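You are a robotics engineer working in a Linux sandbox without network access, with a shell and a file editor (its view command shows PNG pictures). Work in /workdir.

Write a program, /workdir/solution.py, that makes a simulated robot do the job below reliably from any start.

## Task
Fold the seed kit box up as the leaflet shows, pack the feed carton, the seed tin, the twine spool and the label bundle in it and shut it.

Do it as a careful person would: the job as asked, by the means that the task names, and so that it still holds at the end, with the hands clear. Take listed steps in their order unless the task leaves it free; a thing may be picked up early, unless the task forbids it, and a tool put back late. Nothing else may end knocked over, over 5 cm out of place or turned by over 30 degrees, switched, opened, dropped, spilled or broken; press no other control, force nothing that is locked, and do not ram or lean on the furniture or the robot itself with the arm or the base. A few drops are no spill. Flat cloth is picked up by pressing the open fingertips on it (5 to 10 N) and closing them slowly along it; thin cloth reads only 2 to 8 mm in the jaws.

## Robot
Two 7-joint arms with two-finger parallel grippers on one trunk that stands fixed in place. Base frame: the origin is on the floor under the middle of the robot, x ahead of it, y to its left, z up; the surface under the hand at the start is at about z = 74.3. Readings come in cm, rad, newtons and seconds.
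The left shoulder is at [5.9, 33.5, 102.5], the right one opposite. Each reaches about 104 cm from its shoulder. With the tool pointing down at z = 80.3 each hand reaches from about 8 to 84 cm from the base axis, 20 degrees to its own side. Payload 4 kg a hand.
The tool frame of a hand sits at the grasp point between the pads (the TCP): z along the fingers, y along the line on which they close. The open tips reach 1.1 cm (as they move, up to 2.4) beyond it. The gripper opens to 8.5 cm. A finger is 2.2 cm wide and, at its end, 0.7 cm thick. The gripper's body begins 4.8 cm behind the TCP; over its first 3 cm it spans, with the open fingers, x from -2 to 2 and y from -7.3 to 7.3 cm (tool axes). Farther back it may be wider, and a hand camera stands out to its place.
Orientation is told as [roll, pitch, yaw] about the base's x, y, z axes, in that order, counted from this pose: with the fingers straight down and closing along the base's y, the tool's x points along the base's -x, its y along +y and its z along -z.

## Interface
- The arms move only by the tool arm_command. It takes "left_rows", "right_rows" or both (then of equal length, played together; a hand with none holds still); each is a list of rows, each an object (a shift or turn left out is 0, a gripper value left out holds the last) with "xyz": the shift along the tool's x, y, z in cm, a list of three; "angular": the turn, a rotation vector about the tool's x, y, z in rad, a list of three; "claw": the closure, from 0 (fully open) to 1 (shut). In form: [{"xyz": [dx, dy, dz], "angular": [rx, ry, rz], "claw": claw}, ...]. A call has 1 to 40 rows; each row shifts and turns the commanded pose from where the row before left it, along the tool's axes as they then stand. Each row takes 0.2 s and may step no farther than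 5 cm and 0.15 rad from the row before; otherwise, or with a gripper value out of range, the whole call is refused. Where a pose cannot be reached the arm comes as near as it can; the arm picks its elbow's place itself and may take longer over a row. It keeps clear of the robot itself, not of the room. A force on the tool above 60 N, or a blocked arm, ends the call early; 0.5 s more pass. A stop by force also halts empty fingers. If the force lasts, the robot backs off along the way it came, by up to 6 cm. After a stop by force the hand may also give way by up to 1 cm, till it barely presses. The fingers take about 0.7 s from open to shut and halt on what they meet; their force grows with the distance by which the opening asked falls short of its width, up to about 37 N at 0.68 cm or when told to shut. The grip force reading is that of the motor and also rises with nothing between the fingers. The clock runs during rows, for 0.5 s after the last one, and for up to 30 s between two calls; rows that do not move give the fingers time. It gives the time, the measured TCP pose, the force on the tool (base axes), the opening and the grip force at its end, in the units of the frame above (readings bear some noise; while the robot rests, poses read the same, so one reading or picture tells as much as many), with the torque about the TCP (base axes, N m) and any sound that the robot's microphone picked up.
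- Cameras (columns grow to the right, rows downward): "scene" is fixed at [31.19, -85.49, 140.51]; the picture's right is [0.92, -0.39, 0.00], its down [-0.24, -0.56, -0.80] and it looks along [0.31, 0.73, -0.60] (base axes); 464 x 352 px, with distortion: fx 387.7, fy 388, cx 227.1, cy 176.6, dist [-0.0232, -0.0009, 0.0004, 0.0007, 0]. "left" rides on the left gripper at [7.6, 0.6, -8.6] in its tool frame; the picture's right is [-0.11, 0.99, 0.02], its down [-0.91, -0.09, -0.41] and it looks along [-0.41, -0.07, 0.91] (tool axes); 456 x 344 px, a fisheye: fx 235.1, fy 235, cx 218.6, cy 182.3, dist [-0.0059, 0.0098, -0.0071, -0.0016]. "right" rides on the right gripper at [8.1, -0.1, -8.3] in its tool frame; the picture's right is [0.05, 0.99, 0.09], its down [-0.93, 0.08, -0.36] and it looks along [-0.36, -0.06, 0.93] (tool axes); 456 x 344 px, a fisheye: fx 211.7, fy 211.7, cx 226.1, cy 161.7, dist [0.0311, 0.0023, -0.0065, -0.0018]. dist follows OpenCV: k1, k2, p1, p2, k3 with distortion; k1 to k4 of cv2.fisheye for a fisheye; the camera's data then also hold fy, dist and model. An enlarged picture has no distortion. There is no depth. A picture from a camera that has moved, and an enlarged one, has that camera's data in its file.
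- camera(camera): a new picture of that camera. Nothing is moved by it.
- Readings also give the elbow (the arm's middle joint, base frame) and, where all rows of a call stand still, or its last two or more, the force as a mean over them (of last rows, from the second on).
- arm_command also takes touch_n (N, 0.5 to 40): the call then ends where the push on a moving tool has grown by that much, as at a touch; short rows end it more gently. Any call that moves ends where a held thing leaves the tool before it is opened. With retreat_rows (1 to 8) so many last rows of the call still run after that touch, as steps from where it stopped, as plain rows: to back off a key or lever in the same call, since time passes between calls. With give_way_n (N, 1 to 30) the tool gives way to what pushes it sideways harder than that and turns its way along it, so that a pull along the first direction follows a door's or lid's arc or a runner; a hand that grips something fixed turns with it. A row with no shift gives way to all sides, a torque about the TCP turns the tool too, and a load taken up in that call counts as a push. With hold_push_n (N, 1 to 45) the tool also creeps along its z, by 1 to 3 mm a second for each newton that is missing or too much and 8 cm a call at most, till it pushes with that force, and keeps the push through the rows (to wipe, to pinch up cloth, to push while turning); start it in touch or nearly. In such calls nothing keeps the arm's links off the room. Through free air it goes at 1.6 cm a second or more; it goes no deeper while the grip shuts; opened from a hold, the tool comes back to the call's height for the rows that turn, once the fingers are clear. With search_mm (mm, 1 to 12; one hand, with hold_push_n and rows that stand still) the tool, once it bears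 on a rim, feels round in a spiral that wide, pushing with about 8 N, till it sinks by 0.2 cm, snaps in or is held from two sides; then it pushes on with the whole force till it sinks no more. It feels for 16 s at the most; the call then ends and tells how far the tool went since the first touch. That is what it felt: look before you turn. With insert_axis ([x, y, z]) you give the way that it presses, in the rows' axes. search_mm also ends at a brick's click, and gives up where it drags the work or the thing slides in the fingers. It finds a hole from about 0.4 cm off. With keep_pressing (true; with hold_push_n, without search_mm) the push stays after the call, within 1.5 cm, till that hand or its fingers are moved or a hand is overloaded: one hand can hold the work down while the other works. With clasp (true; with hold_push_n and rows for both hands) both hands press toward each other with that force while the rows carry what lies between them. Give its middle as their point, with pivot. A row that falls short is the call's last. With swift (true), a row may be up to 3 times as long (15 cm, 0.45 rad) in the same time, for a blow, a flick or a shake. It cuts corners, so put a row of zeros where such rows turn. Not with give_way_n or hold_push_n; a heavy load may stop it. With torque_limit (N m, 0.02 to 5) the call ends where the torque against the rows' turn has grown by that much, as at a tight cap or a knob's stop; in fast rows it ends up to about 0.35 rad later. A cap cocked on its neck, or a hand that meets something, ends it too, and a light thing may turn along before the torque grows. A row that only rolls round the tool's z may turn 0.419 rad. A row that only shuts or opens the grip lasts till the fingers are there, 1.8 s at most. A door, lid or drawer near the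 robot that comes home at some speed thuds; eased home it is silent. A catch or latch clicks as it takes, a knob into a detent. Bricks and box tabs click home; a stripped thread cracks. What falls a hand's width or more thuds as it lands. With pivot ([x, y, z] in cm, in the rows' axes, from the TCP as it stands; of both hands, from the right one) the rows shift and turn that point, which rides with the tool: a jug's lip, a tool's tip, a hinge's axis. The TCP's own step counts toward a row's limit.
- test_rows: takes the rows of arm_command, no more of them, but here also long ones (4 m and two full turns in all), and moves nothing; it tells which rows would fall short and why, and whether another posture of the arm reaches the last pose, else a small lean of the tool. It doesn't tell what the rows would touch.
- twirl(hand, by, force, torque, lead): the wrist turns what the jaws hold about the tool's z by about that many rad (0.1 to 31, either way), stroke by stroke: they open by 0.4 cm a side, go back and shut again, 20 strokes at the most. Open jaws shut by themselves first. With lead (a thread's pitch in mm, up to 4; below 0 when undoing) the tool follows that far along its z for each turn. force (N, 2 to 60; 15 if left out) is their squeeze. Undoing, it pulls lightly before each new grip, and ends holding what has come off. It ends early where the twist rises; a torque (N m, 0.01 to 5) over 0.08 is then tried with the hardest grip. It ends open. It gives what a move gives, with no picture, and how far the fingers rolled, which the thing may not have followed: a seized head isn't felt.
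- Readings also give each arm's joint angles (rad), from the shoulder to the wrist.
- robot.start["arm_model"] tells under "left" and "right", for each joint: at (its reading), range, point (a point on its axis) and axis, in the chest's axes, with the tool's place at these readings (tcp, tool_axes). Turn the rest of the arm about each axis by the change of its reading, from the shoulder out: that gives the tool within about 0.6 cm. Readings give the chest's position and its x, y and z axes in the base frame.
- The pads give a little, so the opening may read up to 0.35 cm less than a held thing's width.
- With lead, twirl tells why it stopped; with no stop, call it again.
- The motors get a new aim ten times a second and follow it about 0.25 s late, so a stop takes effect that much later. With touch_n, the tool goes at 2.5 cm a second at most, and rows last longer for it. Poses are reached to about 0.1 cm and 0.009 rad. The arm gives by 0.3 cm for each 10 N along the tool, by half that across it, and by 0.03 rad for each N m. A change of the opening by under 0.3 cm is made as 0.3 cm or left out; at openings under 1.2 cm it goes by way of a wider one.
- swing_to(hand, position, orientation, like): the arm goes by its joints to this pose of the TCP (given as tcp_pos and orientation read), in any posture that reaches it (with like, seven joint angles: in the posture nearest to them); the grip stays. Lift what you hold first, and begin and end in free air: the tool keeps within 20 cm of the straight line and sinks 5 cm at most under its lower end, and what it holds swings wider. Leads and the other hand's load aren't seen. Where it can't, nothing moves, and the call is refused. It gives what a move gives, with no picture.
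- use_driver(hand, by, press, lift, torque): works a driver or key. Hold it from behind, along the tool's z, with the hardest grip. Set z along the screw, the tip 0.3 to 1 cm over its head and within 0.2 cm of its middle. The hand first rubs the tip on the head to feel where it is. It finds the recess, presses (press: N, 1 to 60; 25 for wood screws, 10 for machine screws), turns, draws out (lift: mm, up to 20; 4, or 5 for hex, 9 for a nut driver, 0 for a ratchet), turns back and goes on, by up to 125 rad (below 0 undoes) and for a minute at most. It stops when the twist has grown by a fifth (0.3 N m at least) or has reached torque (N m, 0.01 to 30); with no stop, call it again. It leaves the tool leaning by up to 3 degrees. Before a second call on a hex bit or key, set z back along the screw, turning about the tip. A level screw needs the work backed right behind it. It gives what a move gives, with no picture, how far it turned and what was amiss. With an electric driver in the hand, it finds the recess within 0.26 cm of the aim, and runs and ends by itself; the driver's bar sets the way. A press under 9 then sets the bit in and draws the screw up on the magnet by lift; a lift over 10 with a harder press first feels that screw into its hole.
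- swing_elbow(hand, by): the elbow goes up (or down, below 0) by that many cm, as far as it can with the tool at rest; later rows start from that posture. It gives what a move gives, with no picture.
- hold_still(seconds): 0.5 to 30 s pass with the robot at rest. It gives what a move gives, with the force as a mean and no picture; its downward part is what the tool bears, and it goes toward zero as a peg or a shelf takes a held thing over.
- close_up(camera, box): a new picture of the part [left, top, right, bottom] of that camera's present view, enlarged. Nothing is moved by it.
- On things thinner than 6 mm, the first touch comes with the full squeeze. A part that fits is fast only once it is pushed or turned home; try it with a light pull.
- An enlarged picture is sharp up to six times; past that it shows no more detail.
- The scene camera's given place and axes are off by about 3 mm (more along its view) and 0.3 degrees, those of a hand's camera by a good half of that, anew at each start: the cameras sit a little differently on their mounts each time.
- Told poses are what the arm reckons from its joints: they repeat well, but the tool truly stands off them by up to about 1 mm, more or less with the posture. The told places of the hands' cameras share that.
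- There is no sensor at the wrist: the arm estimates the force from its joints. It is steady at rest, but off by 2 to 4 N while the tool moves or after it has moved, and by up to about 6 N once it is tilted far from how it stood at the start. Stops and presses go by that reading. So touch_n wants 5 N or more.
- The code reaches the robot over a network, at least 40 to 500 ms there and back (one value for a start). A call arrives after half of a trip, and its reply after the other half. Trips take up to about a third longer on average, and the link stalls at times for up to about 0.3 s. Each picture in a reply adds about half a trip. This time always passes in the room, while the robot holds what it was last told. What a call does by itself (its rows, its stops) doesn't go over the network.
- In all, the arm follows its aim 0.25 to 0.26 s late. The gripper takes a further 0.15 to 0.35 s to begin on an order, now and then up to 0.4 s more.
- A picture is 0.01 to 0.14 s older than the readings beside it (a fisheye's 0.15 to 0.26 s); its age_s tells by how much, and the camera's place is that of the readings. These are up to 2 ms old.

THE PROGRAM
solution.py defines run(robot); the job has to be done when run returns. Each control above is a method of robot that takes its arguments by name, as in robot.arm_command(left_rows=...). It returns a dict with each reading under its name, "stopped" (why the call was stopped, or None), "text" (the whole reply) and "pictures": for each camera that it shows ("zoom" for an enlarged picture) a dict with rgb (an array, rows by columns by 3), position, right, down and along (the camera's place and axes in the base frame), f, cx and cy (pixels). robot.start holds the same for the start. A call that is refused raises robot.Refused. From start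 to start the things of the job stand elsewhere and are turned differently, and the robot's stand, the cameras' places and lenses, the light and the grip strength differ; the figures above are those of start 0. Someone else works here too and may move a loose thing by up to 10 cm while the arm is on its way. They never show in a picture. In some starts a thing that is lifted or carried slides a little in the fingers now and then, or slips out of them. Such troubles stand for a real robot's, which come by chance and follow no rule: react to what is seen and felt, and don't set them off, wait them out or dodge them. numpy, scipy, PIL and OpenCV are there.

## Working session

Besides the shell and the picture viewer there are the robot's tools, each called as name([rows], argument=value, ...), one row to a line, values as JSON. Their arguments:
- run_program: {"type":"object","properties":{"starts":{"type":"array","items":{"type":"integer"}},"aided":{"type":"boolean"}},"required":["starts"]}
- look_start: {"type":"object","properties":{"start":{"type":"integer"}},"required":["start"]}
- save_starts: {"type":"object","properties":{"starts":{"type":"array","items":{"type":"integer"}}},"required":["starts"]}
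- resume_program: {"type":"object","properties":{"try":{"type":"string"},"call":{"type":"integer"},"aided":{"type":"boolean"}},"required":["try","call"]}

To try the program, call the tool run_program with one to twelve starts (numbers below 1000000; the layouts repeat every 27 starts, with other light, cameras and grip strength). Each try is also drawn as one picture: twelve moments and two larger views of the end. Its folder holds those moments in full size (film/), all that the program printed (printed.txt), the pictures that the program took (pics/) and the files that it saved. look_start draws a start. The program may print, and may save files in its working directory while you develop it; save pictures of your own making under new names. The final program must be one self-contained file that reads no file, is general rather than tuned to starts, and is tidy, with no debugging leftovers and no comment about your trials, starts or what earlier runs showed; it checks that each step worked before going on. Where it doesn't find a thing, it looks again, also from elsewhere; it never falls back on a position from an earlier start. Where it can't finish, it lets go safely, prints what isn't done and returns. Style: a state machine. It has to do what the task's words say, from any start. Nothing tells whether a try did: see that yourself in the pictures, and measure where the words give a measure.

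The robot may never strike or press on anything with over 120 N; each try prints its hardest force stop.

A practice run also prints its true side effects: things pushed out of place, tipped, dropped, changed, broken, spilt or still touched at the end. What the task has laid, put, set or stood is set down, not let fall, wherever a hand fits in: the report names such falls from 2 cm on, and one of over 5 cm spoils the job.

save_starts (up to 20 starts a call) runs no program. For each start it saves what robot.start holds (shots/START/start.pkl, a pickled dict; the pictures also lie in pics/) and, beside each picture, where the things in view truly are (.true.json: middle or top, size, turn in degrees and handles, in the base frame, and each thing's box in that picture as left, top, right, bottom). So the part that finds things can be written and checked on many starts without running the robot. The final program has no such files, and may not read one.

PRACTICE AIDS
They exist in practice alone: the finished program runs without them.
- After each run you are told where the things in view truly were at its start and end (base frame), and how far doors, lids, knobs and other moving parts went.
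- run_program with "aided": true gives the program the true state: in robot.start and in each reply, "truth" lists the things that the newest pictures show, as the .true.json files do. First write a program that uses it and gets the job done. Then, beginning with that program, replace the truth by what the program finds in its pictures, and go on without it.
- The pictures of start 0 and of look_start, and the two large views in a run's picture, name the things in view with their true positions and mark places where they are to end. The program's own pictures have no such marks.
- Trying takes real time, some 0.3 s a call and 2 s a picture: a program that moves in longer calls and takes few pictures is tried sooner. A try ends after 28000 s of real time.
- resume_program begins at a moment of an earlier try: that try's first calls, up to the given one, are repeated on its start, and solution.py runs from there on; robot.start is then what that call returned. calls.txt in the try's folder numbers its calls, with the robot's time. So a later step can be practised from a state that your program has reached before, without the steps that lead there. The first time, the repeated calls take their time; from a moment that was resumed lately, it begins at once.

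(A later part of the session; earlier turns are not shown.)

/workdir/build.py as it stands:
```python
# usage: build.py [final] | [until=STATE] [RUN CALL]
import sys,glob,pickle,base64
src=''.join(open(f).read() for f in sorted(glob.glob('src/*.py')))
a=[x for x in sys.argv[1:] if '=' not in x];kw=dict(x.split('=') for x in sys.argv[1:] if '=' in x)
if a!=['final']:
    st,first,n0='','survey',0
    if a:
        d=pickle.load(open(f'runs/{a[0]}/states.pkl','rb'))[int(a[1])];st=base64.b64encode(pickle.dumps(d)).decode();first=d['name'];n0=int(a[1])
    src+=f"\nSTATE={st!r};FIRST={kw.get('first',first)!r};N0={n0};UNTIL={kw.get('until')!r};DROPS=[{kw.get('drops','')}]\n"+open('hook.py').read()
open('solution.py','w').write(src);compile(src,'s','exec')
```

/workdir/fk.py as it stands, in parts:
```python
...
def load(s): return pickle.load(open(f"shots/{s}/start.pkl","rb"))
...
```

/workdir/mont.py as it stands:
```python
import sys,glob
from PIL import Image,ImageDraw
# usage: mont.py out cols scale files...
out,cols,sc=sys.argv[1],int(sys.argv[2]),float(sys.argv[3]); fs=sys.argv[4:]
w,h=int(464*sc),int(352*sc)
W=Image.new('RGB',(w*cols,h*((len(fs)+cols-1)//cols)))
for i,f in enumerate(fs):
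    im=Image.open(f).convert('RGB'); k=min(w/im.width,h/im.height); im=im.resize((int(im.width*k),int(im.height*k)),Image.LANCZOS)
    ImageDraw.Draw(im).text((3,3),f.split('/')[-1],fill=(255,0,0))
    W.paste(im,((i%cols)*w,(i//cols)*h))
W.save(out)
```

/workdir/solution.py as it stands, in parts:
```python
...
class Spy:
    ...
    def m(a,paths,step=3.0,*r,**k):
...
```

run_program(starts=[127,34,15,28], aided=true)

```text
start 127: the program ran to its end; ended at 1010 s after 403 calls; force stops 0; side effects: none; picture: runs/063_start127/film.png
truly, at the start (base frame, cm): seed kit box middle [44.9, 9.8, 74.3], turned -158.0 degrees; feed carton middle [71.5, -19.7, 75.2], turned -141.0 degrees; seed kit box inside top [44.9, 9.6, 74.4], turned -158.0 degrees; seed tin middle [50.9, 39.5, 75.1], turned 141.0 degrees; twine spool middle [68.6, 36.3, 75.1], turned -26.0 degrees; label bundle middle [48.1, -35.1, 75.0], turned -97.0 degrees; seed kit box lid middle [52.8, -9.8, 74.3], turned to 0.0 degrees (shut 90.0, open 0.0); seed kit box lid flap middle [56.4, -18.9, 74.3], turned to 0.0 degrees (shut 90.0, open 0.0); seed kit box right lid wing middle [42.5, -14.3, 74.3], turned to 0.0 degrees (shut 90.0, open 0.0); seed kit box left lid wing middle [63.3, -5.9, 74.3], turned to 0.0 degrees (shut 90.0, open 0.0); seed kit box back wall middle [48.9, -0.3, 74.3], turned to -0.0 degrees (shut 90.0, open 0.0); seed kit box right back ear middle [37.5, -4.8, 74.3], turned to 0.0 degrees (shut 90.0, open 0.0); seed kit box left back ear middle [60.3, 4.4, 74.3], turned to 0.0 degrees (shut 90.0, open 0.0); seed kit box left front ear middle [52.3, 24.4, 74.3], turned to -0.0 degrees (shut 90.0, open 0.0); seed kit box inner wall middle [38.6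, 25.3, 74.3], turned to -0.0 degrees (shut 90.0, open 0.0); seed kit box wall top middle [39.7, 22.6, 74.3], turned to -0.0 degrees (shut 90.0, open 0.0)
truly, at the end (base frame, cm): seed kit box inside top [43.1, 3.3, 74.4], turned -180.0 degrees; seed kit box wall top middle [43.1, 11.3, 79.6], turned to 86.1 degrees (shut 90.0, open 0.0); seed kit box lid middle [43.1, 2.9, 79.6], turned to 91.0 degrees (shut 90.0, open 0.0); seed kit box lid flap middle [43.1, 10.5, 77.4], turned to 88.9 degrees (shut 90.0, open 0.0); seed kit box inner wall middle [43.1, 10.9, 77.0], turned to 93.1 degrees (shut 90.0, open 0.0); seed kit box front wall middle [43.1, 11.6, 76.9], turned to 89.5 degrees (shut 90.0, open 0.0); seed kit box left front ear middle [49.8, 11.3, 77.0], turned to 89.6 degrees (shut 90.0, open 0.0); seed kit box right lid wing middle [33.9, 3.2, 77.5], turned to 89.3 degrees (shut 90.0, open 0.0); seed kit box left lid wing middle [52.3, 3.2, 77.5], turned to 89.0 degrees (shut 90.0, open 0.0); seed kit box right side middle [33.4, 3.4, 76.9], turned to 89.2 degrees (shut 90.0, open 0.0); seed kit box left side middle [52.8, 3.5, 76.9], turned to 89.2 degrees (shut 90.0, open 0.0); seed kit box back wall middle [43.1, -4.8, 76.9], turned to 89.0 degrees (shut 90.0, open 0.0)
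truly, parts that move: seed kit box lid turns from 90 (shut) to 0 (open) degrees: 0 at the start, -1.9 to 91 on the way, 91 at the end; seed kit box lid flap turns from 90 (shut) to 0 (open) degrees: 0 at the start, -25.4 to 105.4 on the way, 88.9 at the end; seed kit box right lid wing turns from 90 (shut) to 0 (open) degrees: 0 at the start, 0 to 150.1 on the way, 89.3 at the end; seed kit box left lid wing turns from 90 (shut) to 0 (open) degrees: 0 at the start, 0 to 149.8 on the way, 89 at the end; seed kit box back wall turns from 90 (shut) to 0 (open) degrees: -0 at the start, -2.3 to 90.5 on the way, 89 at the end; seed kit box right back ear turns from 90 (shut) to 0 (open) degrees: 0 at the start, -0.3 to 152.2 on the way, 89.6 at the end; seed kit box left back ear turns from 90 (shut) to 0 (open) degrees: 0 at the start, -12.1 to 152.1 on the way, 89.5 at the end; seed kit box left front ear turns from 90 (shut) to 0 (open) degrees: -0 at the start, -11.9 to 140 on the way, 89.6 at the end
room label bundle [ 48.2 -35.1  74.2] 28.0 12.0
room feed carton [ 71.5 -19.6  74.2] 3.0 18.5
  TEXT 241 pack:1338 stopped in row 10 (right hand): the held thing left the tool; the commanded pose is now the measured one
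234-242 pack err [-0.06 -0.03] -0.1 t0 q0.94 Ls89 Rs89 Lfe90 Rfe90 Lbe89 Rbe90 F90 T86 I93 B36 Lid-1 Flap57 Lw89 Rw89
Trying to pack the things: the thing has slipped out of the fingers.
room feed carton [ 63.5 -19.5  74.2] 8.7 24.4
room seed tin [51.1 39.4 74.2] 14.4 20.6
room twine spool [68.8 36.2 74.2] 7.0 17.5
  TEXT 307 pack:1338 stopped in row 5 (left hand): the held thing left the tool; the commanded pose is now the measured one
300-308 pack err [-0.05 -0.03] 0.1 t0 q0.95 Ls89 Rs89 Lfe90 Rfe90 Lbe89 Rbe90 F90 T86 I93 B36 Lid-1 Flap57 Lw89 Rw89
Trying to pack the things: the thing has slipped out of the fingers.
room twine spool [68.2 36.  74.2] 7.6 17.8
322-329 pack err [-0.07 -0.02] 0.0 t0 q0.95 Ls89 Rs89 Lfe90 Rfe90 Lbe89 Rbe90 F90 T86 I93 B36 Lid-1 Flap57 Lw89 Rw89
Trying to pack the things: the twine spool has been moved.
room twine spool [72.6 29.9 74.2] 2.2 17.6
room label bundle [ 48.2 -39.1  74.2] 8.0 24.0
The box is folded, packed and shut.
box [42.95  3.48 74.21] 90.12649548855865 edge [-0.02 31.4 ] feed c [ 1.8 -0.5  1.3] seed t [0.2 5.5 1.2] twine  [ 0.  -5.9  1.2] label  [-5.5 -0.1  1.1]

start 34: the program ran to its end; ended at 872 s after 344 calls; force stops 0; side effects: none; picture: runs/063_start34/film.png
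truly, at the start (base frame, cm): seed kit box middle [51.8, -6.9, 73.6], turned 20.0 degrees; feed carton middle [70.8, -41.9, 74.5], turned -141.0 degrees; seed kit box inside top [51.7, -6.7, 73.8], turned 20.0 degrees; seed tin middle [41.6, -32.0, 74.5], turned 163.0 degrees; twine spool middle [49.4, 34.9, 74.5], turned 5.0 degrees; label bundle middle [66.7, 26.6, 74.3], turned -37.0 degrees; seed kit box lid middle [44.6, 12.9, 73.6], turned to -0.0 degrees (shut 90.0, open 0.0); seed kit box back wall middle [48.1, 3.3, 73.6], turned to -0.0 degrees (shut 90.0, open 0.0); seed kit box left lid wing middle [33.9, 9.4, 73.6], turned to 0.0 degrees (shut 90.0, open 0.0); seed kit box lid flap middle [41.2, 22.2, 73.6], turned to 0.0 degrees (shut 90.0, open 0.0); seed kit box right lid wing middle [55.0, 17.1, 73.6], turned to 0.0 degrees (shut 90.0, open 0.0); seed kit box left front ear middle [43.9, -21.2, 73.6], turned to -0.0 degrees (shut 90.0, open 0.0); seed kit box left back ear middle [36.6, -1.0, 73.6], turned to 0.0 degrees (shut 90.0, open 0.0); seed kit box right back ear middle [59.7, 7.4, 73.6], turned to 0.0 degrees (shut 90.0, open 0.0); seed kit box inner wall middle [57.5, -22.6, 73.6], turned to -0.0 degrees (shut 90.0, open 0.0); seed kit box wall top middle [56.5, -19.9, 73.6], turned to -0.0 degrees (shut 90.0, open 0.0)
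truly, at the end (base frame, cm): seed kit box inside top [48.6, -3.3, 73.8], turned 1.0 degrees; seed kit box wall top middle [48.6, -11.4, 78.9], turned to 86.1 degrees (shut 90.0, open 0.0); seed kit box lid middle [48.6, -2.8, 79.0], turned to 91.7 degrees (shut 90.0, open 0.0); seed kit box lid flap middle [48.6, -10.5, 76.9], turned to 88.0 degrees (shut 90.0, open 0.0); seed kit box inner wall middle [48.6, -11.0, 76.4], turned to 93.1 degrees (shut 90.0, open 0.0); seed kit box front wall middle [48.7, -11.7, 76.3], turned to 89.5 degrees (shut 90.0, open 0.0); seed kit box left lid wing middle [39.3, -3.2, 77.0], turned to 89.6 degrees (shut 90.0, open 0.0); seed kit box right lid wing middle [57.8, -3.0, 77.0], turned to 89.4 degrees (shut 90.0, open 0.0); seed kit box left side middle [38.9, -3.6, 76.3], turned to 89.2 degrees (shut 90.0, open 0.0); seed kit box right side middle [58.3, -3.4, 76.3], turned to 89.2 degrees (shut 90.0, open 0.0); seed kit box back wall middle [48.5, 4.8, 76.3], turned to 87.6 degrees (shut 90.0, open 0.0); lobelia nursery pot middle [84.7, 34.4, 79.6], turned 23.0 degrees
truly, parts that move: seed kit box lid turns from 90 (shut) to 0 (open) degrees: -0 at the start, -1.3 to 91.7 on the way, 91.7 at the end; seed kit box back wall turns from 90 (shut) to 0 (open) degrees: -0 at the start, -2.4 to 90.5 on the way, 87.6 at the end; seed kit box left lid wing turns from 90 (shut) to 0 (open) degrees: 0 at the start, -0.2 to 150.8 on the way, 89.6 at the end; seed kit box lid flap turns from 90 (shut) to 0 (open) degrees: 0 at the start, -26.6 to 104.7 on the way, 88 at the end; seed kit box right lid wing turns from 90 (shut) to 0 (open) degrees: 0 at the start, -0.1 to 150.5 on the way, 89.4 at the end; seed kit box left front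 ear turns from 90 (shut) to 0 (open) degrees: -0 at the start, -1.9 to 140.6 on the way, 89.6 at the end; seed kit box left back ear turns from 90 (shut) to 0 (open) degrees: 0 at the start, -0.1 to 152.5 on the way, 89.5 at the end; seed kit box right back ear turns from 90 (shut) to 0 (open) degrees: 0 at the start, -9.4 to 151.8 on the way, 89.5 at the end
room twine spool [49.5 34.9 73.5] 22.8 27.2
room label bundle [66.7 26.6 73.5] 10.8 20.2
  TEXT 84 fold_near_side:1176 stopped in row 4 (left hand): the held thing left the tool; the commanded pose is now the measured one
room feed carton [ 70.7 -41.8  73.5] 11.9 14.3
room seed tin [ 41.5 -31.8  73.5] 33.1 39.0
room twine spool [49.6 36.4 73.5] 22.9 25.6
room label bundle [69.7 29.2 73.5] 8.0 17.2
The box is folded, packed and shut.
box [48.31 -3.7  73.47] -89.29412171960671 edge [ 0.  36.8] feed c [ 2.  -0.4  1.3] seed t [-0.2  5.5  1.3] twine  [ 0.1 -5.8  1.3] label  [-5.5  0.   1.1]

start 15: the program ran to its end; ended at 838 s after 322 calls; force stops 0; side effects: none; picture: runs/063_start15/film.png
truly, at the start (base frame, cm): seed kit box middle [61.4, 1.1, 73.5], turned -173.0 degrees; feed carton middle [51.7, 41.1, 74.4], turned 5.0 degrees; seed kit box inside top [61.4, 0.9, 73.7], turned -173.0 degrees; seed tin middle [72.9, -38.9, 74.3], turned 15.0 degrees; twine spool middle [53.7, 48.1, 74.4], turned -175.0 degrees; label bundle middle [49.6, -43.0, 74.3], turned 38.0 degrees; seed kit box inner wall middle [59.5, 17.8, 73.5], turned to -0.0 degrees (shut 90.0, open 0.0); seed kit box right front ear middle [48.0, 10.4, 73.5], turned to -0.0 degrees (shut 90.0, open 0.0); seed kit box wall top middle [59.8, 14.8, 73.5], turned to -0.0 degrees (shut 90.0, open 0.0); seed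 kit box front wall middle [60.2, 11.9, 73.5], turned to -0.0 degrees (shut 90.0, open 0.0); seed kit box right lid wing middle [52.7, -21.5, 73.5], turned to 0.0 degrees (shut 90.0, open 0.0); seed kit box right back ear middle [50.4, -11.0, 73.5], turned to 0.0 degrees (shut 90.0, open 0.0); seed kit box lid middle [63.8, -19.9, 73.5], turned to 0.0 degrees (shut 90.0, open 0.0); seed kit box back wall middle [62.6, -9.6, 73.5], turned to -0.0 degrees (shut 90.0, open 0.0); seed kit box right side middle [49.2, -0.3, 73.5], turned to 0.0 degrees (shut 90.0, open 0.0); seed kit box lid flap middle [64.9, -29.7, 73.5], turned to 0.0 degrees (shut 90.0, open 0.0)
truly, at the end (base frame, cm): seed kit box inside top [52.0, 3.4, 73.7], turned 180.0 degrees; seed kit box wall top middle [52.1, 11.4, 78.9], turned to 85.9 degrees (shut 90.0, open 0.0); seed kit box lid middle [52.0, 2.9, 78.9], turned to 92.2 degrees (shut 90.0, open 0.0); seed kit box inner wall middle [52.1, 11.1, 76.3], turned to 93.3 degrees (shut 90.0, open 0.0); seed kit box front wall middle [52.1, 11.8, 76.2], turned to 89.5 degrees (shut 90.0, open 0.0); seed kit box right lid wing middle [42.8, 3.2, 76.8], turned to 89.3 degrees (shut 90.0, open 0.0); seed kit box left lid wing middle [61.3, 3.2, 76.8], turned to 89.2 degrees (shut 90.0, open 0.0); seed kit box right side middle [42.3, 3.6, 76.2], turned to 89.3 degrees (shut 90.0, open 0.0); seed kit box left side middle [61.7, 3.6, 76.2], turned to 89.3 degrees (shut 90.0, open 0.0); seed kit box back wall middle [52.0, -4.7, 76.2], turned to 87.6 degrees (shut 90.0, open 0.0); leaflet middle [92.3, 11.1, 86.7], turned -87.0 degrees
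truly, parts that move: seed kit box inner wall turns from 90 (shut) to 0 (open) degrees: -0 at the start, -0 to 108.5 on the way, 93.3 at the end; seed kit box right front ear turns from 90 (shut) to 0 (open) degrees: -0 at the start, -0.7 to 140.8 on the way, 89.6 at the end; seed kit box wall top turns from 90 (shut) to 0 (open) degrees: -0 at the start, -0 to 97.6 on the way, 85.9 at the end; seed kit box front wall turns from 90 (shut) to 0 (open) degrees: -0 at the start, -0.1 to 90.6 on the way, 89.5 at the end; seed kit box right lid wing turns from 90 (shut) to 0 (open) degrees: 0 at the start, -0.1 to 150.4 on the way, 89.3 at the end; seed kit box right back ear turns from 90 (shut) to 0 (open) degrees: 0 at the start, -0.1 to 152.4 on the way, 89.5 at the end; seed kit box lid turns from 90 (shut) to 0 (open) degrees: 0 at the start, -1.1 to 92.2 on the way, 92.2 at the end; seed kit box back wall turns from 90 (shut) to 0 (open) degrees: -0 at the start, -2.4 to 90.5 on the way, 87.6 at the end
room feed carton [51.8 40.9 73.4] 17.2 24.5
room seed tin [ 72.9 -38.9  73.4] 1.2 17.2
room twine spool [53.7 48.  73.4] 11.8 17.0
room label bundle [ 49.4 -43.1  73.4] 21.4 11.8
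The box is folded, packed and shut.
box [51.85  3.66 73.44] 89.77005522528732 edge [-0.03 40.2 ] feed c [ 1.5 -0.3  1.3] seed t [0.  5.2 1.2] twine  [-0.1 -6.   1.3] label  [-5.3 -0.4  1.2]

start 28: the program ran to its end; ended at 903 s after 333 calls; force stops 0; side effects: none; picture: runs/063_start28/film.png
truly, at the start (base frame, cm): seed kit box middle [56.3, 8.7, 74.5], turned -173.0 degrees; feed carton middle [58.1, 37.9, 75.3], turned 33.0 degrees; seed kit box inside top [56.4, 8.5, 74.6], turned -173.0 degrees; seed tin middle [61.1, -38.5, 75.3], turned -33.0 degrees; twine spool middle [45.7, 38.2, 75.4], turned -115.0 degrees; label bundle middle [44.4, -30.8, 75.2], turned -94.0 degrees; seed kit box right lid wing middle [47.6, -13.9, 74.5], turned to 0.0 degrees (shut 90.0, open 0.0); seed kit box lid middle [58.8, -12.3, 74.5], turned to 0.0 degrees (shut 90.0, open 0.0); seed kit box lid flap middle [59.9, -22.1, 74.5], turned to 0.0 degrees (shut 90.0, open 0.0); seed kit box inner wall middle [54.4, 25.3, 74.5], turned to -0.0 degrees (shut 90.0, open 0.0); seed kit box wall top middle [54.8, 22.4, 74.5], turned to -0.0 degrees (shut 90.0, open 0.0); seed kit box front wall middle [55.1, 19.5, 74.5], turned to -0.0 degrees (shut 90.0, open 0.0); seed kit box right front ear middle [42.9, 18.0, 74.5], turned to -0.0 degrees (shut 90.0, open 0.0); seed kit box right back ear middle [45.3, -3.4, 74.5], turned to 0.0 degrees (shut 90.0, open 0.0); seed kit box back wall middle [57.6, -2.1, 74.5], turned to -0.0 degrees (shut 90.0, open 0.0); seed kit box left lid wing middle [70.0, -11.3, 74.5], turned to 0.0 degrees (shut 90.0, open 0.0)
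truly, at the end (base frame, cm): seed kit box inside top [45.4, 3.2, 74.6], turned -180.0 degrees; seed kit box wall top middle [45.4, 11.2, 79.8], turned to 86.1 degrees (shut 90.0, open 0.0); seed kit box lid middle [45.4, 2.8, 79.8], turned to 90.3 degrees (shut 90.0, open 0.0); seed kit box lid flap middle [45.4, 10.5, 77.7], turned to 89.7 degrees (shut 90.0, open 0.0); seed kit box inner wall middle [45.4, 10.8, 77.2], turned to 93.1 degrees (shut 90.0, open 0.0); seed kit box front wall middle [45.4, 11.5, 77.2], turned to 89.5 degrees (shut 90.0, open 0.0); seed kit box right lid wing middle [36.2, 3.1, 77.8], turned to 89.6 degrees (shut 90.0, open 0.0); seed kit box left lid wing middle [54.6, 3.2, 77.8], turned to 89.8 degrees (shut 90.0, open 0.0); seed kit box right side middle [35.7, 3.3, 77.2], turned to 89.2 degrees (shut 90.0, open 0.0); seed kit box left side middle [55.1, 3.4, 77.2], turned to 89.2 degrees (shut 90.0, open 0.0); seed kit box back wall middle [45.4, -4.8, 77.2], turned to 89.4 degrees (shut 90.0, open 0.0); gold coleus nursery pot middle [39.4, -52.2, 80.5], turned -166.0 degrees
truly, parts that move: seed kit box right lid wing turns from 90 (shut) to 0 (open) degrees: 0 at the start, -0.5 to 150.6 on the way, 89.6 at the end; seed kit box lid turns from 90 (shut) to 0 (open) degrees: 0 at the start, -1.1 to 90.3 on the way, 90.3 at the end; seed kit box lid flap turns from 90 (shut) to 0 (open) degrees: 0 at the start, -26.3 to 109.4 on the way, 89.7 at the end; seed kit box inner wall turns from 90 (shut) to 0 (open) degrees: -0 at the start, -0 to 109 on the way, 93.1 at the end; seed kit box wall top turns from 90 (shut) to 0 (open) degrees: -0 at the start, -0 to 98 on the way, 86.1 at the end; seed kit box front wall turns from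 90 (shut) to 0 (open) degrees: -0 at the start, -0 to 90.6 on the way, 89.5 at the end; seed kit box right front ear turns from 90 (shut) to 0 (open) degrees: -0 at the start, -0.5 to 140.1 on the way, 89.6 at the end; seed kit box right back ear turns from 90 (shut) to 0 (open) degrees: 0 at the start, 0 to 152 on the way, 89.6 at the end
room label bundle [ 44.5 -30.8  74.4] 26.5 10.3
room feed carton [58.1 37.7 74.4] 18.2 30.5
room seed tin [ 61.2 -38.5  74.4] 11.3 15.4
room twine spool [45.8 38.1 74.4] 28.9 32.4
room label bundle [ 44.8 -39.7  74.4] 2.8 17.7
The box is folded, packed and shut.
box [45.42  3.37 74.37] 90.25044812896063 edge [ 0.06 33.  ] feed c [ 1.6 -0.4  1.2] seed t [0.1 5.5 1.2] twine  [ 0.  -5.7  1.3] label  [-5.3  0.   1.1]
```

```bash
cd /workdir
for s in 127 34 15 28; do echo "== $s"; grep -E "pack:|make_room:" runs/063_start$s/detail.txt | grep STOP | cut -d'|' -f1 | cut -c1-150; done
python3 build.py final && mkdir -p bak/064 && cp src/*.py bak/064/ && cp solution.py bak/064/solution_final.py
diff bak/061/solution_final.py solution.py; wc -l solution.py; grep -nE "truth|open\(|pickle|practice|print\(" solution.py; awk 'length>120' solution.py | wc -l
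python3 - <<'E'
import glob,os
fs=sorted(glob.glob('runs/063_start127/pics/*.png'))[-22:-8]; print([os.path.basename(f) for f in fs])
os.system('python3 mont.py v/m.png 5 0.75 '+' '.join(fs))
E
```

```text
== 127
241 arm_ pack:1338 l [28.8 -1.  24. ] F[-1  0  2] w8.53 g0 r [-21.4 -18.1   3.2] F[0 1 1] w4.05 g0 err [-0.06 -0.03] -0.1 t0 Ls89 Rs89 Lfe90 Rfe90 Lbe
288 arm_ pack:1338 l [0.1 5.4 0.4] F[-1  0  2] w5.43 g18 r [-35.1  -0.8  24. ] F[0 0 0] w8.53 g0 err [-0.08 -0.02] -0.0 t0 Ls89 Rs89 Lfe90 Rfe90 Lbe89
307 arm_ pack:1338 l [ 30.1 -24.4   3.2] F[ 0 -1  1] w4.16 g0 r [-35.1  -0.9  24. ] F[1 2 0] w8.53 g0 err [-0.05 -0.03] 0.1 t0 Ls89 Rs89 Lfe90 Rfe90 L
373 arm_ pack:1338 l [28.8 -1.  24. ] F[-1  0  2] w8.53 g0 r [-5.5  0.1  0.8] F[0 0 2] w2.05 g18 err [-0.04 -0.02] -0.0 t0 Ls89 Rs89 Lfe90 Rfe90 Lbe89
== 34
253 arm_ pack:1338 l [-35.1   4.3  24.1] F[1 0 0] w8.53 g0 r [ 1.7 -0.3  0.5] F[-1  0  0] w4.6 g16 err [-0.23 -0.17] -0.3 t0 Ls89 Rs89 Lfe90 Rfe90 Lbe
== 15
292 arm_ pack:1338 l [28.7  8.  24.1] F[ 0 -1  0] w8.53 g0 r [-5.3 -0.3  0.9] F[1 0 4] w1.77 g20 err [-0.14 -0.18] 0.2 t0 Ls89 Rs89 Lfe90 Rfe90 Lbe89 
== 28
23 arm_ make_room:1087 l [24.7  9.6 24. ] F[0 0 2] w8.52 g0 r [-46.6  17.1   0.5] F[0 0 2] w1.87 g18 err [0.06 0.12] 0.5 t0  STOP 
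262 arm_ pack:1338 l [28.8  1.2 24.1] F[0 0 1] w8.52 g0 r [0.2 5.5 0.2] F[1 0 3] w5.35 g18 err [-0.08  0.02] -0.3 t0 Ls89 Rs89 Lfe90 Rfe90 Lbe89 Rbe89
879a880,883
>     def gaps_to_obstacles(self):
>         """For each cell of the table, how far it is from what stands there and is no part of the job."""
>         return self.table.distance(~self.bare & (self.inland() > 2))
> 
915,916c919
<         room = self.table.read(self.table.distance(~self.bare & (self.inland() > 2)),
<                                np.linspace(way[:-1], way[1:], 20))
---
>         room = self.table.read(self.gaps_to_obstacles(), np.linspace(way[:-1], way[1:], 20))
945,947c948,949
<     def pick(self, name):
<         """Takes a thing gently by its sides; gives the hand."""
<         hand = self.hover(name)
---
>     def grasp_on(self, name, hand):
>         """The pose with the jaws round a thing that leaves room for the fingers and the hand's camera."""
955a958,960
>         ahead, behind = self.table.read(self.gaps_to_obstacles(), seen.foot + np.outer((8, -8), axes[:, 0]))
>         if ahead < min(5, behind):
>             axes = axes @ spin(V, 15)     # leaning back lifts the camera and draws it in
957c962,967
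<         grasp = grasp.shifted((gap / 2 * abs(grasp.axes[2, 1]) - shortening(seen.width)) * Z)
---
>         return grasp.shifted((gap / 2 * abs(grasp.axes[2, 1]) - shortening(seen.width)) * Z)
> 
>     def pick(self, name):
>         """Takes a thing gently by its sides; gives the hand."""
>         hand = self.hover(name)
>         seen, grasp = self.items[name], self.grasp_on(name, hand)
1405 solution.py
1396:            print(f"Trying to {state.value}: {trouble}.")
1402:                print("Not done:", "; ".join(left.value for left in states[states.index(state):]))
1403:                print("Not packed:", ", ".join(name for name in KINDS if name not in job.packed) or "nothing")
1405:    print("The box is folded, packed and shut.")
0
['351_left.png', '353_left.png', '367_left.png', '368_right.png', '374_left.png', '377_left.png', '379_left.png', '389_left.png', '390_right.png', '395_left.png', '397_left.png', '407_left.png', '410_left.png', '411_right.png']
```

View /workdir/v/m.png

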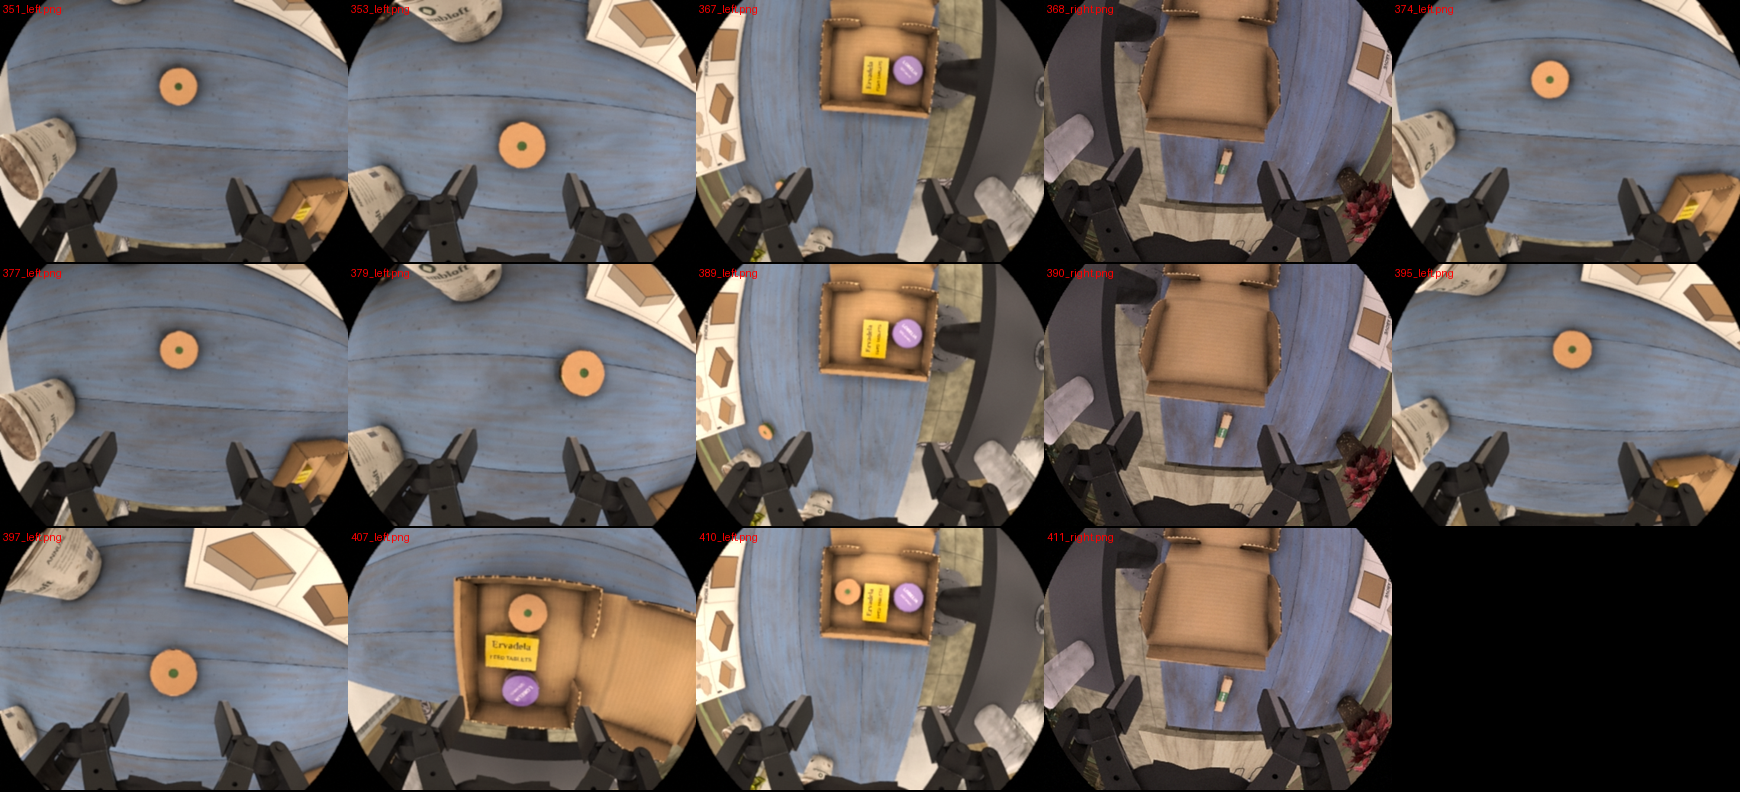

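```bash
cd /workdir && python3 - <<'E'
import pickle
S=pickle.load(open('runs/063_start127/states.pkl','rb'))
for n,d in S.items():
    if d['name']=='pack': print(n,d['packed'],d['box'][0].round(2))
E
python3 build.py 063_start127 300 && grep -n "^STATE" solution.py | rev | cut -c1-60 | rev
```

```text
234 set() [43.07  3.16 74.21]
256 set() [43.1   3.15 74.21]
279 {'feed carton'} [43.08  3.18 74.21]
300 {'feed carton', 'seed tin'} [43.07  3.15 74.21]
322 {'feed carton', 'seed tin'} [43.08  3.17 74.21]
343 {'feed carton', 'seed tin'} [43.1   3.15 74.21]
363 {'feed carton', 'twine spool', 'seed tin'} [43.08  3.14 74.21]bash: rev: command not found
bash: rev: command not found
```

resume_program(try="062_start127", call=322, aided=true)

```text
start 127: the program ran to its end; ended at 981 s after 63 calls; force stops 0; side effects: none; picture: runs/064_start127/film.png
truly, at the start (base frame, cm): seed kit box middle [44.9, 9.8, 74.3], turned -158.0 degrees; feed carton middle [71.5, -19.7, 75.2], turned -141.0 degrees; seed kit box inside top [44.9, 9.6, 74.4], turned -158.0 degrees; seed tin middle [50.9, 39.5, 75.1], turned 141.0 degrees; twine spool middle [68.6, 36.3, 75.1], turned -26.0 degrees; label bundle middle [48.1, -35.1, 75.0], turned -97.0 degrees; seed kit box lid middle [52.8, -9.8, 74.3], turned to 0.0 degrees (shut 90.0, open 0.0); seed kit box lid flap middle [56.4, -18.9, 74.3], turned to 0.0 degrees (shut 90.0, open 0.0); seed kit box right lid wing middle [42.5, -14.3, 74.3], turned to 0.0 degrees (shut 90.0, open 0.0); seed kit box left lid wing middle [63.3, -5.9, 74.3], turned to 0.0 degrees (shut 90.0, open 0.0); seed kit box back wall middle [48.9, -0.3, 74.3], turned to -0.0 degrees (shut 90.0, open 0.0); seed kit box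 right back ear middle [37.5, -4.8, 74.3], turned to 0.0 degrees (shut 90.0, open 0.0); seed kit box left back ear middle [60.3, 4.4, 74.3], turned to 0.0 degrees (shut 90.0, open 0.0); seed kit box left front ear middle [52.3, 24.4, 74.3], turned to -0.0 degrees (shut 90.0, open 0.0); seed kit box inner wall middle [38.6, 25.3, 74.3], turned to -0.0 degrees (shut 90.0, open 0.0); seed kit box wall top middle [39.7, 22.6, 74.3], turned to -0.0 degrees (shut 90.0, open 0.0)
truly, at the end (base frame, cm): seed kit box inside top [43.1, 3.2, 74.4], turned -180.0 degrees; seed kit box wall top middle [43.1, 11.2, 79.6], turned to 86.7 degrees (shut 90.0, open 0.0); seed kit box lid middle [43.1, 2.7, 79.6], turned to 91.1 degrees (shut 90.0, open 0.0); seed kit box lid flap middle [43.1, 10.4, 77.4], turned to 88.9 degrees (shut 90.0, open 0.0); seed kit box inner wall middle [43.1, 10.8, 77.0], turned to 92.5 degrees (shut 90.0, open 0.0); seed kit box front wall middle [43.1, 11.5, 76.9], turned to 89.5 degrees (shut 90.0, open 0.0); seed kit box left front ear middle [49.8, 11.2, 77.0], turned to 89.6 degrees (shut 90.0, open 0.0); seed kit box right lid wing middle [33.9, 3.0, 77.5], turned to 89.5 degrees (shut 90.0, open 0.0); seed kit box left lid wing middle [52.3, 3.1, 77.5], turned to 89.5 degrees (shut 90.0, open 0.0); seed kit box right side middle [33.4, 3.3, 76.9], turned to 89.2 degrees (shut 90.0, open 0.0); seed kit box left side middle [52.8, 3.4, 76.9], turned to 89.2 degrees (shut 90.0, open 0.0); seed kit box back wall middle [43.1, -4.9, 76.9], turned to 89.0 degrees (shut 90.0, open 0.0)
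truly, parts that move: seed kit box lid turns from 90 (shut) to 0 (open) degrees: 0 at the start, -1 to 91.1 on the way, 91.1 at the end; seed kit box lid flap turns from 90 (shut) to 0 (open) degrees: 0 at the start, -25 to 103.6 on the way, 88.9 at the end; seed kit box right lid wing turns from 90 (shut) to 0 (open) degrees: 0 at the start, 0 to 150.5 on the way, 89.5 at the end; seed kit box left lid wing turns from 90 (shut) to 0 (open) degrees: 0 at the start, -0.1 to 150.5 on the way, 89.5 at the end; seed kit box back wall turns from 90 (shut) to 0 (open) degrees: -0 at the start, -1.7 to 90.5 on the way, 89 at the end; seed kit box right back ear turns from 90 (shut) to 0 (open) degrees: 0 at the start, -0.3 to 152.7 on the way, 89.5 at the end; seed kit box left back ear turns from 90 (shut) to 0 (open) degrees: 0 at the start, -14.2 to 152 on the way, 89.5 at the end; seed kit box left front ear turns from 90 (shut) to 0 (open) degrees: -0 at the start, -14 to 140.1 on the way, 89.6 at the end
The box is folded, packed and shut.
box [42.98  3.33 74.21] 90.1486208713722 edge [-0.02 31.4 ] feed c [ 1.6 -0.5  1.3] seed t [0.2 5.6 1.2] twine  [ 0.1 -6.   1.2] label  [-5.3  0.1  1.1]
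```

```bash
cd /workdir && head -12 runs/064_start127/detail.txt | cut -c1-75; python3 build.py final && cmp solution.py bak/064/solution_final.py && echo final-restored
```

```text
301 arm_ pack:1337 l [ 33.  -19.6  12.1] F[0 1 1] w8.48 g0 r [-35.2  -1.   
303 arm_ pack:1337 l [ 33.  -19.6  22.2] F[-1  1  0] w8.53 g0 r [-35.2  -1.
304 arm_ pack:1337 l [ 37.3 -24.   12.1] F[0 0 1] w8.53 g0 r [-35.2  -1.   
306 arm_ pack:1337 l [ 37.6 -28.6   6.1] F[-2  0  0] w6.8 g0 r [-35.2  -1. 
308 arm_ pack:1337 l [ 37.5 -30.2   0.3] F[-1  1  1] w6.8 g0 r [-35.2  -1. 
309 arm_ pack:1337 l [ 37.5 -30.1   0.4] F[-1  1  1] w4.81 g19 r [-35.2  -1
310 arm_ pack:1337 l [-0.  -5.9  3.3] F[-1  1  0] w4.81 g19 r [-35.2  -1.  
311 arm_ pack:1337 l [-0.  -6.   0.7] F[0 1 2] w4.81 g19 r [-35.2  -1.   24
312 arm_ pack:1337 l [-0.  -6.   0.7] F[-1  0  1] w5.67 g0 r [-35.2  -1.   
313 arm_ pack:1337 l [ 0.  -4.   7.2] F[0 0 0] w5.67 g0 r [-35.2  -1.   24.
314 arm_ pack:1337 l [ 0.  -3.9 22. ] F[0 1 1] w5.67 g0 r [-35.2  -1.   24.
315 arm_ pack:1338 l [ 0. -0. 12.] F[-1  0  1] w8.48 g0 r [-35.2  -1.   24.
final-restored
```

run_program(starts=[270,544,813,1084,1355,1626,1897,2169,2442,2713,2987,3259])

```text
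start 270: the program ran to its end; ended at 986 s after 360 calls; force stops 0; side effects: none; picture: runs/065_start270/film.png
truly, at the start (base frame, cm): seed kit box middle [60.5, -6.5, 74.4], turned 146.0 degrees; feed carton middle [52.5, 31.5, 75.3], turned -43.0 degrees; seed kit box inside top [60.4, -6.7, 74.6], turned 146.0 degrees; seed tin middle [56.7, 21.2, 75.2], turned 175.0 degrees; twine spool middle [71.7, -52.6, 75.4], turned 172.0 degrees; label bundle middle [72.0, -32.6, 75.1], turned -11.0 degrees; seed kit box left lid wing middle [58.0, -30.6, 74.4], turned to 0.0 degrees (shut 90.0, open 0.0); seed kit box lid flap middle [43.4, -32.3, 74.4], turned to 0.0 degrees (shut 90.0, open 0.0); seed kit box lid middle [48.8, -24.1, 74.4], turned to 0.0 degrees (shut 90.0, open 0.0); seed kit box left back ear middle [64.8, -22.3, 74.4], turned to 0.0 degrees (shut 90.0, open 0.0); seed kit box back wall middle [54.5, -15.6, 74.4], turned to -0.0 degrees (shut 90.0, open 0.0); seed kit box right lid wing middle [39.3, -18.2, 74.4], turned to 0.0 degrees (shut 90.0, open 0.0); seed kit box right front ear middle [56.2, 9.2, 74.4], turned to -0.0 degrees (shut 90.0, open 0.0); seed kit box right side middle [50.2, 0.3, 74.4], turned to 0.0 degrees (shut 90.0, open 0.0); seed kit box right back ear middle [44.3, -8.7, 74.4], turned to 0.0 degrees (shut 90.0, open 0.0); seed kit box inner wall middle [69.8, 7.4, 74.4], turned to -0.0 degrees (shut 90.0, open 0.0)
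truly, at the end (base frame, cm): seed kit box inside top [50.7, 3.3, 74.6], turned 180.0 degrees; seed kit box wall top middle [50.8, 11.3, 79.8], turned to 86.2 degrees (shut 90.0, open 0.0); seed kit box lid middle [50.7, 2.9, 79.7], turned to 90.7 degrees (shut 90.0, open 0.0); seed kit box lid flap middle [50.8, 10.6, 77.5], turned to 89.3 degrees (shut 90.0, open 0.0); seed kit box inner wall middle [50.8, 10.9, 77.2], turned to 93.0 degrees (shut 90.0, open 0.0); seed kit box front wall middle [50.8, 11.6, 77.1], turned to 89.5 degrees (shut 90.0, open 0.0); seed kit box right lid wing middle [41.5, 3.3, 77.7], turned to 90.1 degrees (shut 90.0, open 0.0); seed kit box left lid wing middle [59.9, 3.2, 77.7], turned to 89.8 degrees (shut 90.0, open 0.0); seed kit box right side middle [41.0, 3.5, 77.1], turned to 89.2 degrees (shut 90.0, open 0.0); seed kit box left side middle [60.4, 3.4, 77.1], turned to 89.2 degrees (shut 90.0, open 0.0); seed kit box back wall middle [50.7, -4.7, 77.1], turned to 89.2 degrees (shut 90.0, open 0.0); lobelia nursery pot middle [65.7, 49.5, 80.4], turned 167.0 degrees
truly, parts that move: seed kit box left lid wing turns from 90 (shut) to 0 (open) degrees: 0 at the start, 0 to 150.7 on the way, 89.8 at the end; seed kit box lid flap turns from 90 (shut) to 0 (open) degrees: 0 at the start, -26 to 110.9 on the way, 89.3 at the end; seed kit box lid turns from 90 (shut) to 0 (open) degrees: 0 at the start, -1.2 to 90.7 on the way, 90.7 at the end; seed kit box left back ear turns from 90 (shut) to 0 (open) degrees: 0 at the start, -20.1 to 152.3 on the way, 89.6 at the end; seed kit box back wall turns from 90 (shut) to 0 (open) degrees: -0 at the start, -2.4 to 90.5 on the way, 89.2 at the end; seed kit box right lid wing turns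 from 90 (shut) to 0 (open) degrees: 0 at the start, -1.2 to 151.3 on the way, 90.1 at the end; seed kit box right front ear turns from 90 (shut) to 0 (open) degrees: -0 at the start, -0.9 to 140.5 on the way, 89.6 at the end; seed kit box right side turns from 90 (shut) to 0 (open) degrees: 0 at the start, -7 to 132 on the way, 89.2 at the end
Trying to draw the blank to the table's edge: the blank has not come along.
The box is folded, packed and shut.

start 544: the program ran to its end; ended at 833 s after 333 calls; force stops 0; side effects: none; picture: runs/065_start544/film.png
truly, at the start (base frame, cm): seed kit box middle [52.9, -1.0, 73.9], turned -159.0 degrees; feed carton middle [61.7, -39.9, 74.8], turned -141.0 degrees; seed kit box inside top [52.9, -1.2, 74.0], turned -159.0 degrees; seed tin middle [59.7, 31.7, 74.7], turned -40.0 degrees; twine spool middle [70.4, 22.2, 74.7], turned -143.0 degrees; label bundle middle [54.3, -52.1, 74.5], turned -135.0 degrees; seed kit box inner wall middle [46.9, 14.6, 73.9], turned to -0.0 degrees (shut 90.0, open 0.0); seed kit box wall top middle [47.9, 11.9, 73.9], turned to -0.0 degrees (shut 90.0, open 0.0); seed kit box front wall middle [49.0, 9.1, 73.9], turned to -0.0 degrees (shut 90.0, open 0.0); seed kit box left front ear middle [60.5, 13.4, 73.9], turned to -0.0 degrees (shut 90.0, open 0.0); seed kit box right lid wing middle [50.0, -25.1, 73.9], turned to 0.0 degrees (shut 90.0, open 0.0); seed kit box right front ear middle [37.5, 4.6, 73.9], turned to -0.0 degrees (shut 90.0, open 0.0); seed kit box lid flap middle [63.9, -29.9, 73.9], turned to 0.0 degrees (shut 90.0, open 0.0); seed kit box lid middle [60.4, -20.7, 73.9], turned to 0.0 degrees (shut 90.0, open 0.0); seed kit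 box left side middle [64.4, 3.4, 73.9], turned to 0.0 degrees (shut 90.0, open 0.0); seed kit box right back ear middle [45.2, -15.4, 73.9], turned to 0.0 degrees (shut 90.0, open 0.0)
truly, at the end (base frame, cm): seed kit box inside top [51.2, 3.2, 74.0], turned -180.0 degrees; seed kit box wall top middle [51.2, 11.2, 79.2], turned to 86.2 degrees (shut 90.0, open 0.0); seed kit box lid middle [51.2, 2.7, 79.2], turned to 91.3 degrees (shut 90.0, open 0.0); seed kit box lid flap middle [51.2, 10.4, 77.0], turned to 88.7 degrees (shut 90.0, open 0.0); seed kit box inner wall middle [51.2, 10.8, 76.6], turned to 93.0 degrees (shut 90.0, open 0.0); seed kit box front wall middle [51.2, 11.5, 76.6], turned to 89.5 degrees (shut 90.0, open 0.0); seed kit box right lid wing middle [42.0, 3.0, 77.1], turned to 89.6 degrees (shut 90.0, open 0.0); seed kit box left lid wing middle [60.4, 3.1, 77.1], turned to 90.0 degrees (shut 90.0, open 0.0); seed kit box right side middle [41.5, 3.3, 76.6], turned to 89.3 degrees (shut 90.0, open 0.0); seed kit box left side middle [60.9, 3.4, 76.6], turned to 89.3 degrees (shut 90.0, open 0.0); seed kit box back wall middle [51.2, -4.9, 76.6], turned to 88.8 degrees (shut 90.0, open 0.0); leaflet middle [86.9, -16.0, 87.0], turned -106.0 degrees
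truly, parts that move: seed kit box inner wall turns from 90 (shut) to 0 (open) degrees: -0 at the start, -0 to 108.7 on the way, 93 at the end; seed kit box wall top turns from 90 (shut) to 0 (open) degrees: -0 at the start, -0 to 98 on the way, 86.2 at the end; seed kit box front wall turns from 90 (shut) to 0 (open) degrees: -0 at the start, -0 to 90.5 on the way, 89.5 at the end; seed kit box left front ear turns from 90 (shut) to 0 (open) degrees: -0 at the start, -15.4 to 140 on the way, 89.6 at the end; seed kit box right lid wing turns from 90 (shut) to 0 (open) degrees: 0 at the start, 0 to 150.8 on the way, 89.6 at the end; seed kit box right front ear turns from 90 (shut) to 0 (open) degrees: -0 at the start, -0.8 to 139.7 on the way, 89.6 at the end; seed kit box lid flap turns from 90 (shut) to 0 (open) degrees: 0 at the start, -24.9 to 103.5 on the way, 88.7 at the end; seed kit box lid turns from 90 (shut) to 0 (open) degrees: 0 at the start, -1.1 to 91.3 on the way, 91.3 at the end
The box is folded, packed and shut.

start 813: the program ran to its end; ended at 975 s after 333 calls; force stops 0; side effects: none; picture: runs/065_start813/film.png
truly, at the start (base frame, cm): seed kit box middle [60.1, -9.2, 75.0], turned 137.0 degrees; feed carton middle [67.7, 28.9, 75.9], turned 22.0 degrees; seed kit box inside top [59.9, -9.3, 75.2], turned 137.0 degrees; seed tin middle [56.1, -43.8, 75.9], turned -30.0 degrees; twine spool middle [53.4, 20.6, 75.9], turned 114.0 degrees; label bundle middle [75.3, -34.7, 75.7], turned -149.0 degrees; seed kit box left lid wing middle [53.5, -32.5, 75.0], turned to 0.0 degrees (shut 90.0, open 0.0); seed kit box lid middle [45.6, -24.6, 75.0], turned to -0.0 degrees (shut 90.0, open 0.0); seed kit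 box lid flap middle [38.8, -31.7, 75.0], turned to 0.0 degrees (shut 90.0, open 0.0); seed kit box left back ear middle [61.6, -25.4, 75.0], turned to 0.0 degrees (shut 90.0, open 0.0); seed kit box right side middle [51.1, -0.7, 75.0], turned to 0.0 degrees (shut 90.0, open 0.0); seed kit box right front ear middle [58.5, 7.1, 75.0], turned to -0.0 degrees (shut 90.0, open 0.0); seed kit box back wall middle [52.6, -17.1, 75.0], turned to -0.0 degrees (shut 90.0, open 0.0); seed kit box right lid wing middle [37.1, -17.1, 75.0], turned to 0.0 degrees (shut 90.0, open 0.0); seed kit box right back ear middle [43.7, -8.6, 75.0], turned to 0.0 degrees (shut 90.0, open 0.0); seed kit box left side middle [69.0, -17.6, 75.0], turned to 0.0 degrees (shut 90.0, open 0.0)
truly, at the end (base frame, cm): seed kit box inside top [52.8, 3.3, 75.2], turned 179.0 degrees; seed kit box wall top middle [52.8, 11.4, 80.4], turned to 86.1 degrees (shut 90.0, open 0.0); seed kit box lid middle [52.8, 2.8, 80.3], turned to 92.2 degrees (shut 90.0, open 0.0); seed kit box inner wall middle [52.8, 11.0, 77.8], turned to 93.1 degrees (shut 90.0, open 0.0); seed kit box front wall middle [52.9, 11.7, 77.7], turned to 89.5 degrees (shut 90.0, open 0.0); seed kit box left front ear middle [59.6, 11.3, 77.7], turned to 89.6 degrees (shut 90.0, open 0.0); seed kit box right lid wing middle [43.5, 3.2, 78.3], turned to 89.3 degrees (shut 90.0, open 0.0); seed kit box left lid wing middle [62.0, 3.0, 78.3], turned to 89.1 degrees (shut 90.0, open 0.0); seed kit box right side middle [43.1, 3.6, 77.7], turned to 89.3 degrees (shut 90.0, open 0.0); seed kit box left side middle [62.4, 3.4, 77.7], turned to 89.3 degrees (shut 90.0, open 0.0); seed kit box back wall middle [52.7, -4.8, 77.7], turned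 to 87.6 degrees (shut 90.0, open 0.0); leaflet middle [91.4, -7.1, 88.1], turned -84.0 degrees; gold coleus nursery pot middle [69.0, 49.0, 81.0], turned -45.0 degrees
truly, parts that move: seed kit box left lid wing turns from 90 (shut) to 0 (open) degrees: 0 at the start, -0.1 to 150.3 on the way, 89.1 at the end; seed kit box lid turns from 90 (shut) to 0 (open) degrees: -0 at the start, -1.2 to 92.2 on the way, 92.2 at the end; seed kit box lid flap turns from 90 (shut) to 0 (open) degrees: 0 at the start, -25.8 to 101.2 on the way, 87.5 at the end; seed kit box left back ear turns from 90 (shut) to 0 (open) degrees: 0 at the start, -10.6 to 152.1 on the way, 89.5 at the end; seed kit box right side turns from 90 (shut) to 0 (open) degrees: 0 at the start, -5.9 to 132.9 on the way, 89.3 at the end; seed kit box right front ear turns from 90 (shut) to 0 (open) degrees: -0 at the start, -0.4 to 140.4 on the way, 89.6 at the end; seed kit box back wall turns from 90 (shut) to 0 (open) degrees: -0 at the start, -2.4 to 90.5 on the way, 87.6 at the end; seed kit box right lid wing turns from 90 (shut) to 0 (open) degrees: 0 at the start, -1 to 150.8 on the way, 89.3 at the end
The box is folded, packed and shut.

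start 1084: the program ran to its end; ended at 895 s after 358 calls; force stops 0; side effects: none; picture: runs/065_start1084/film.png
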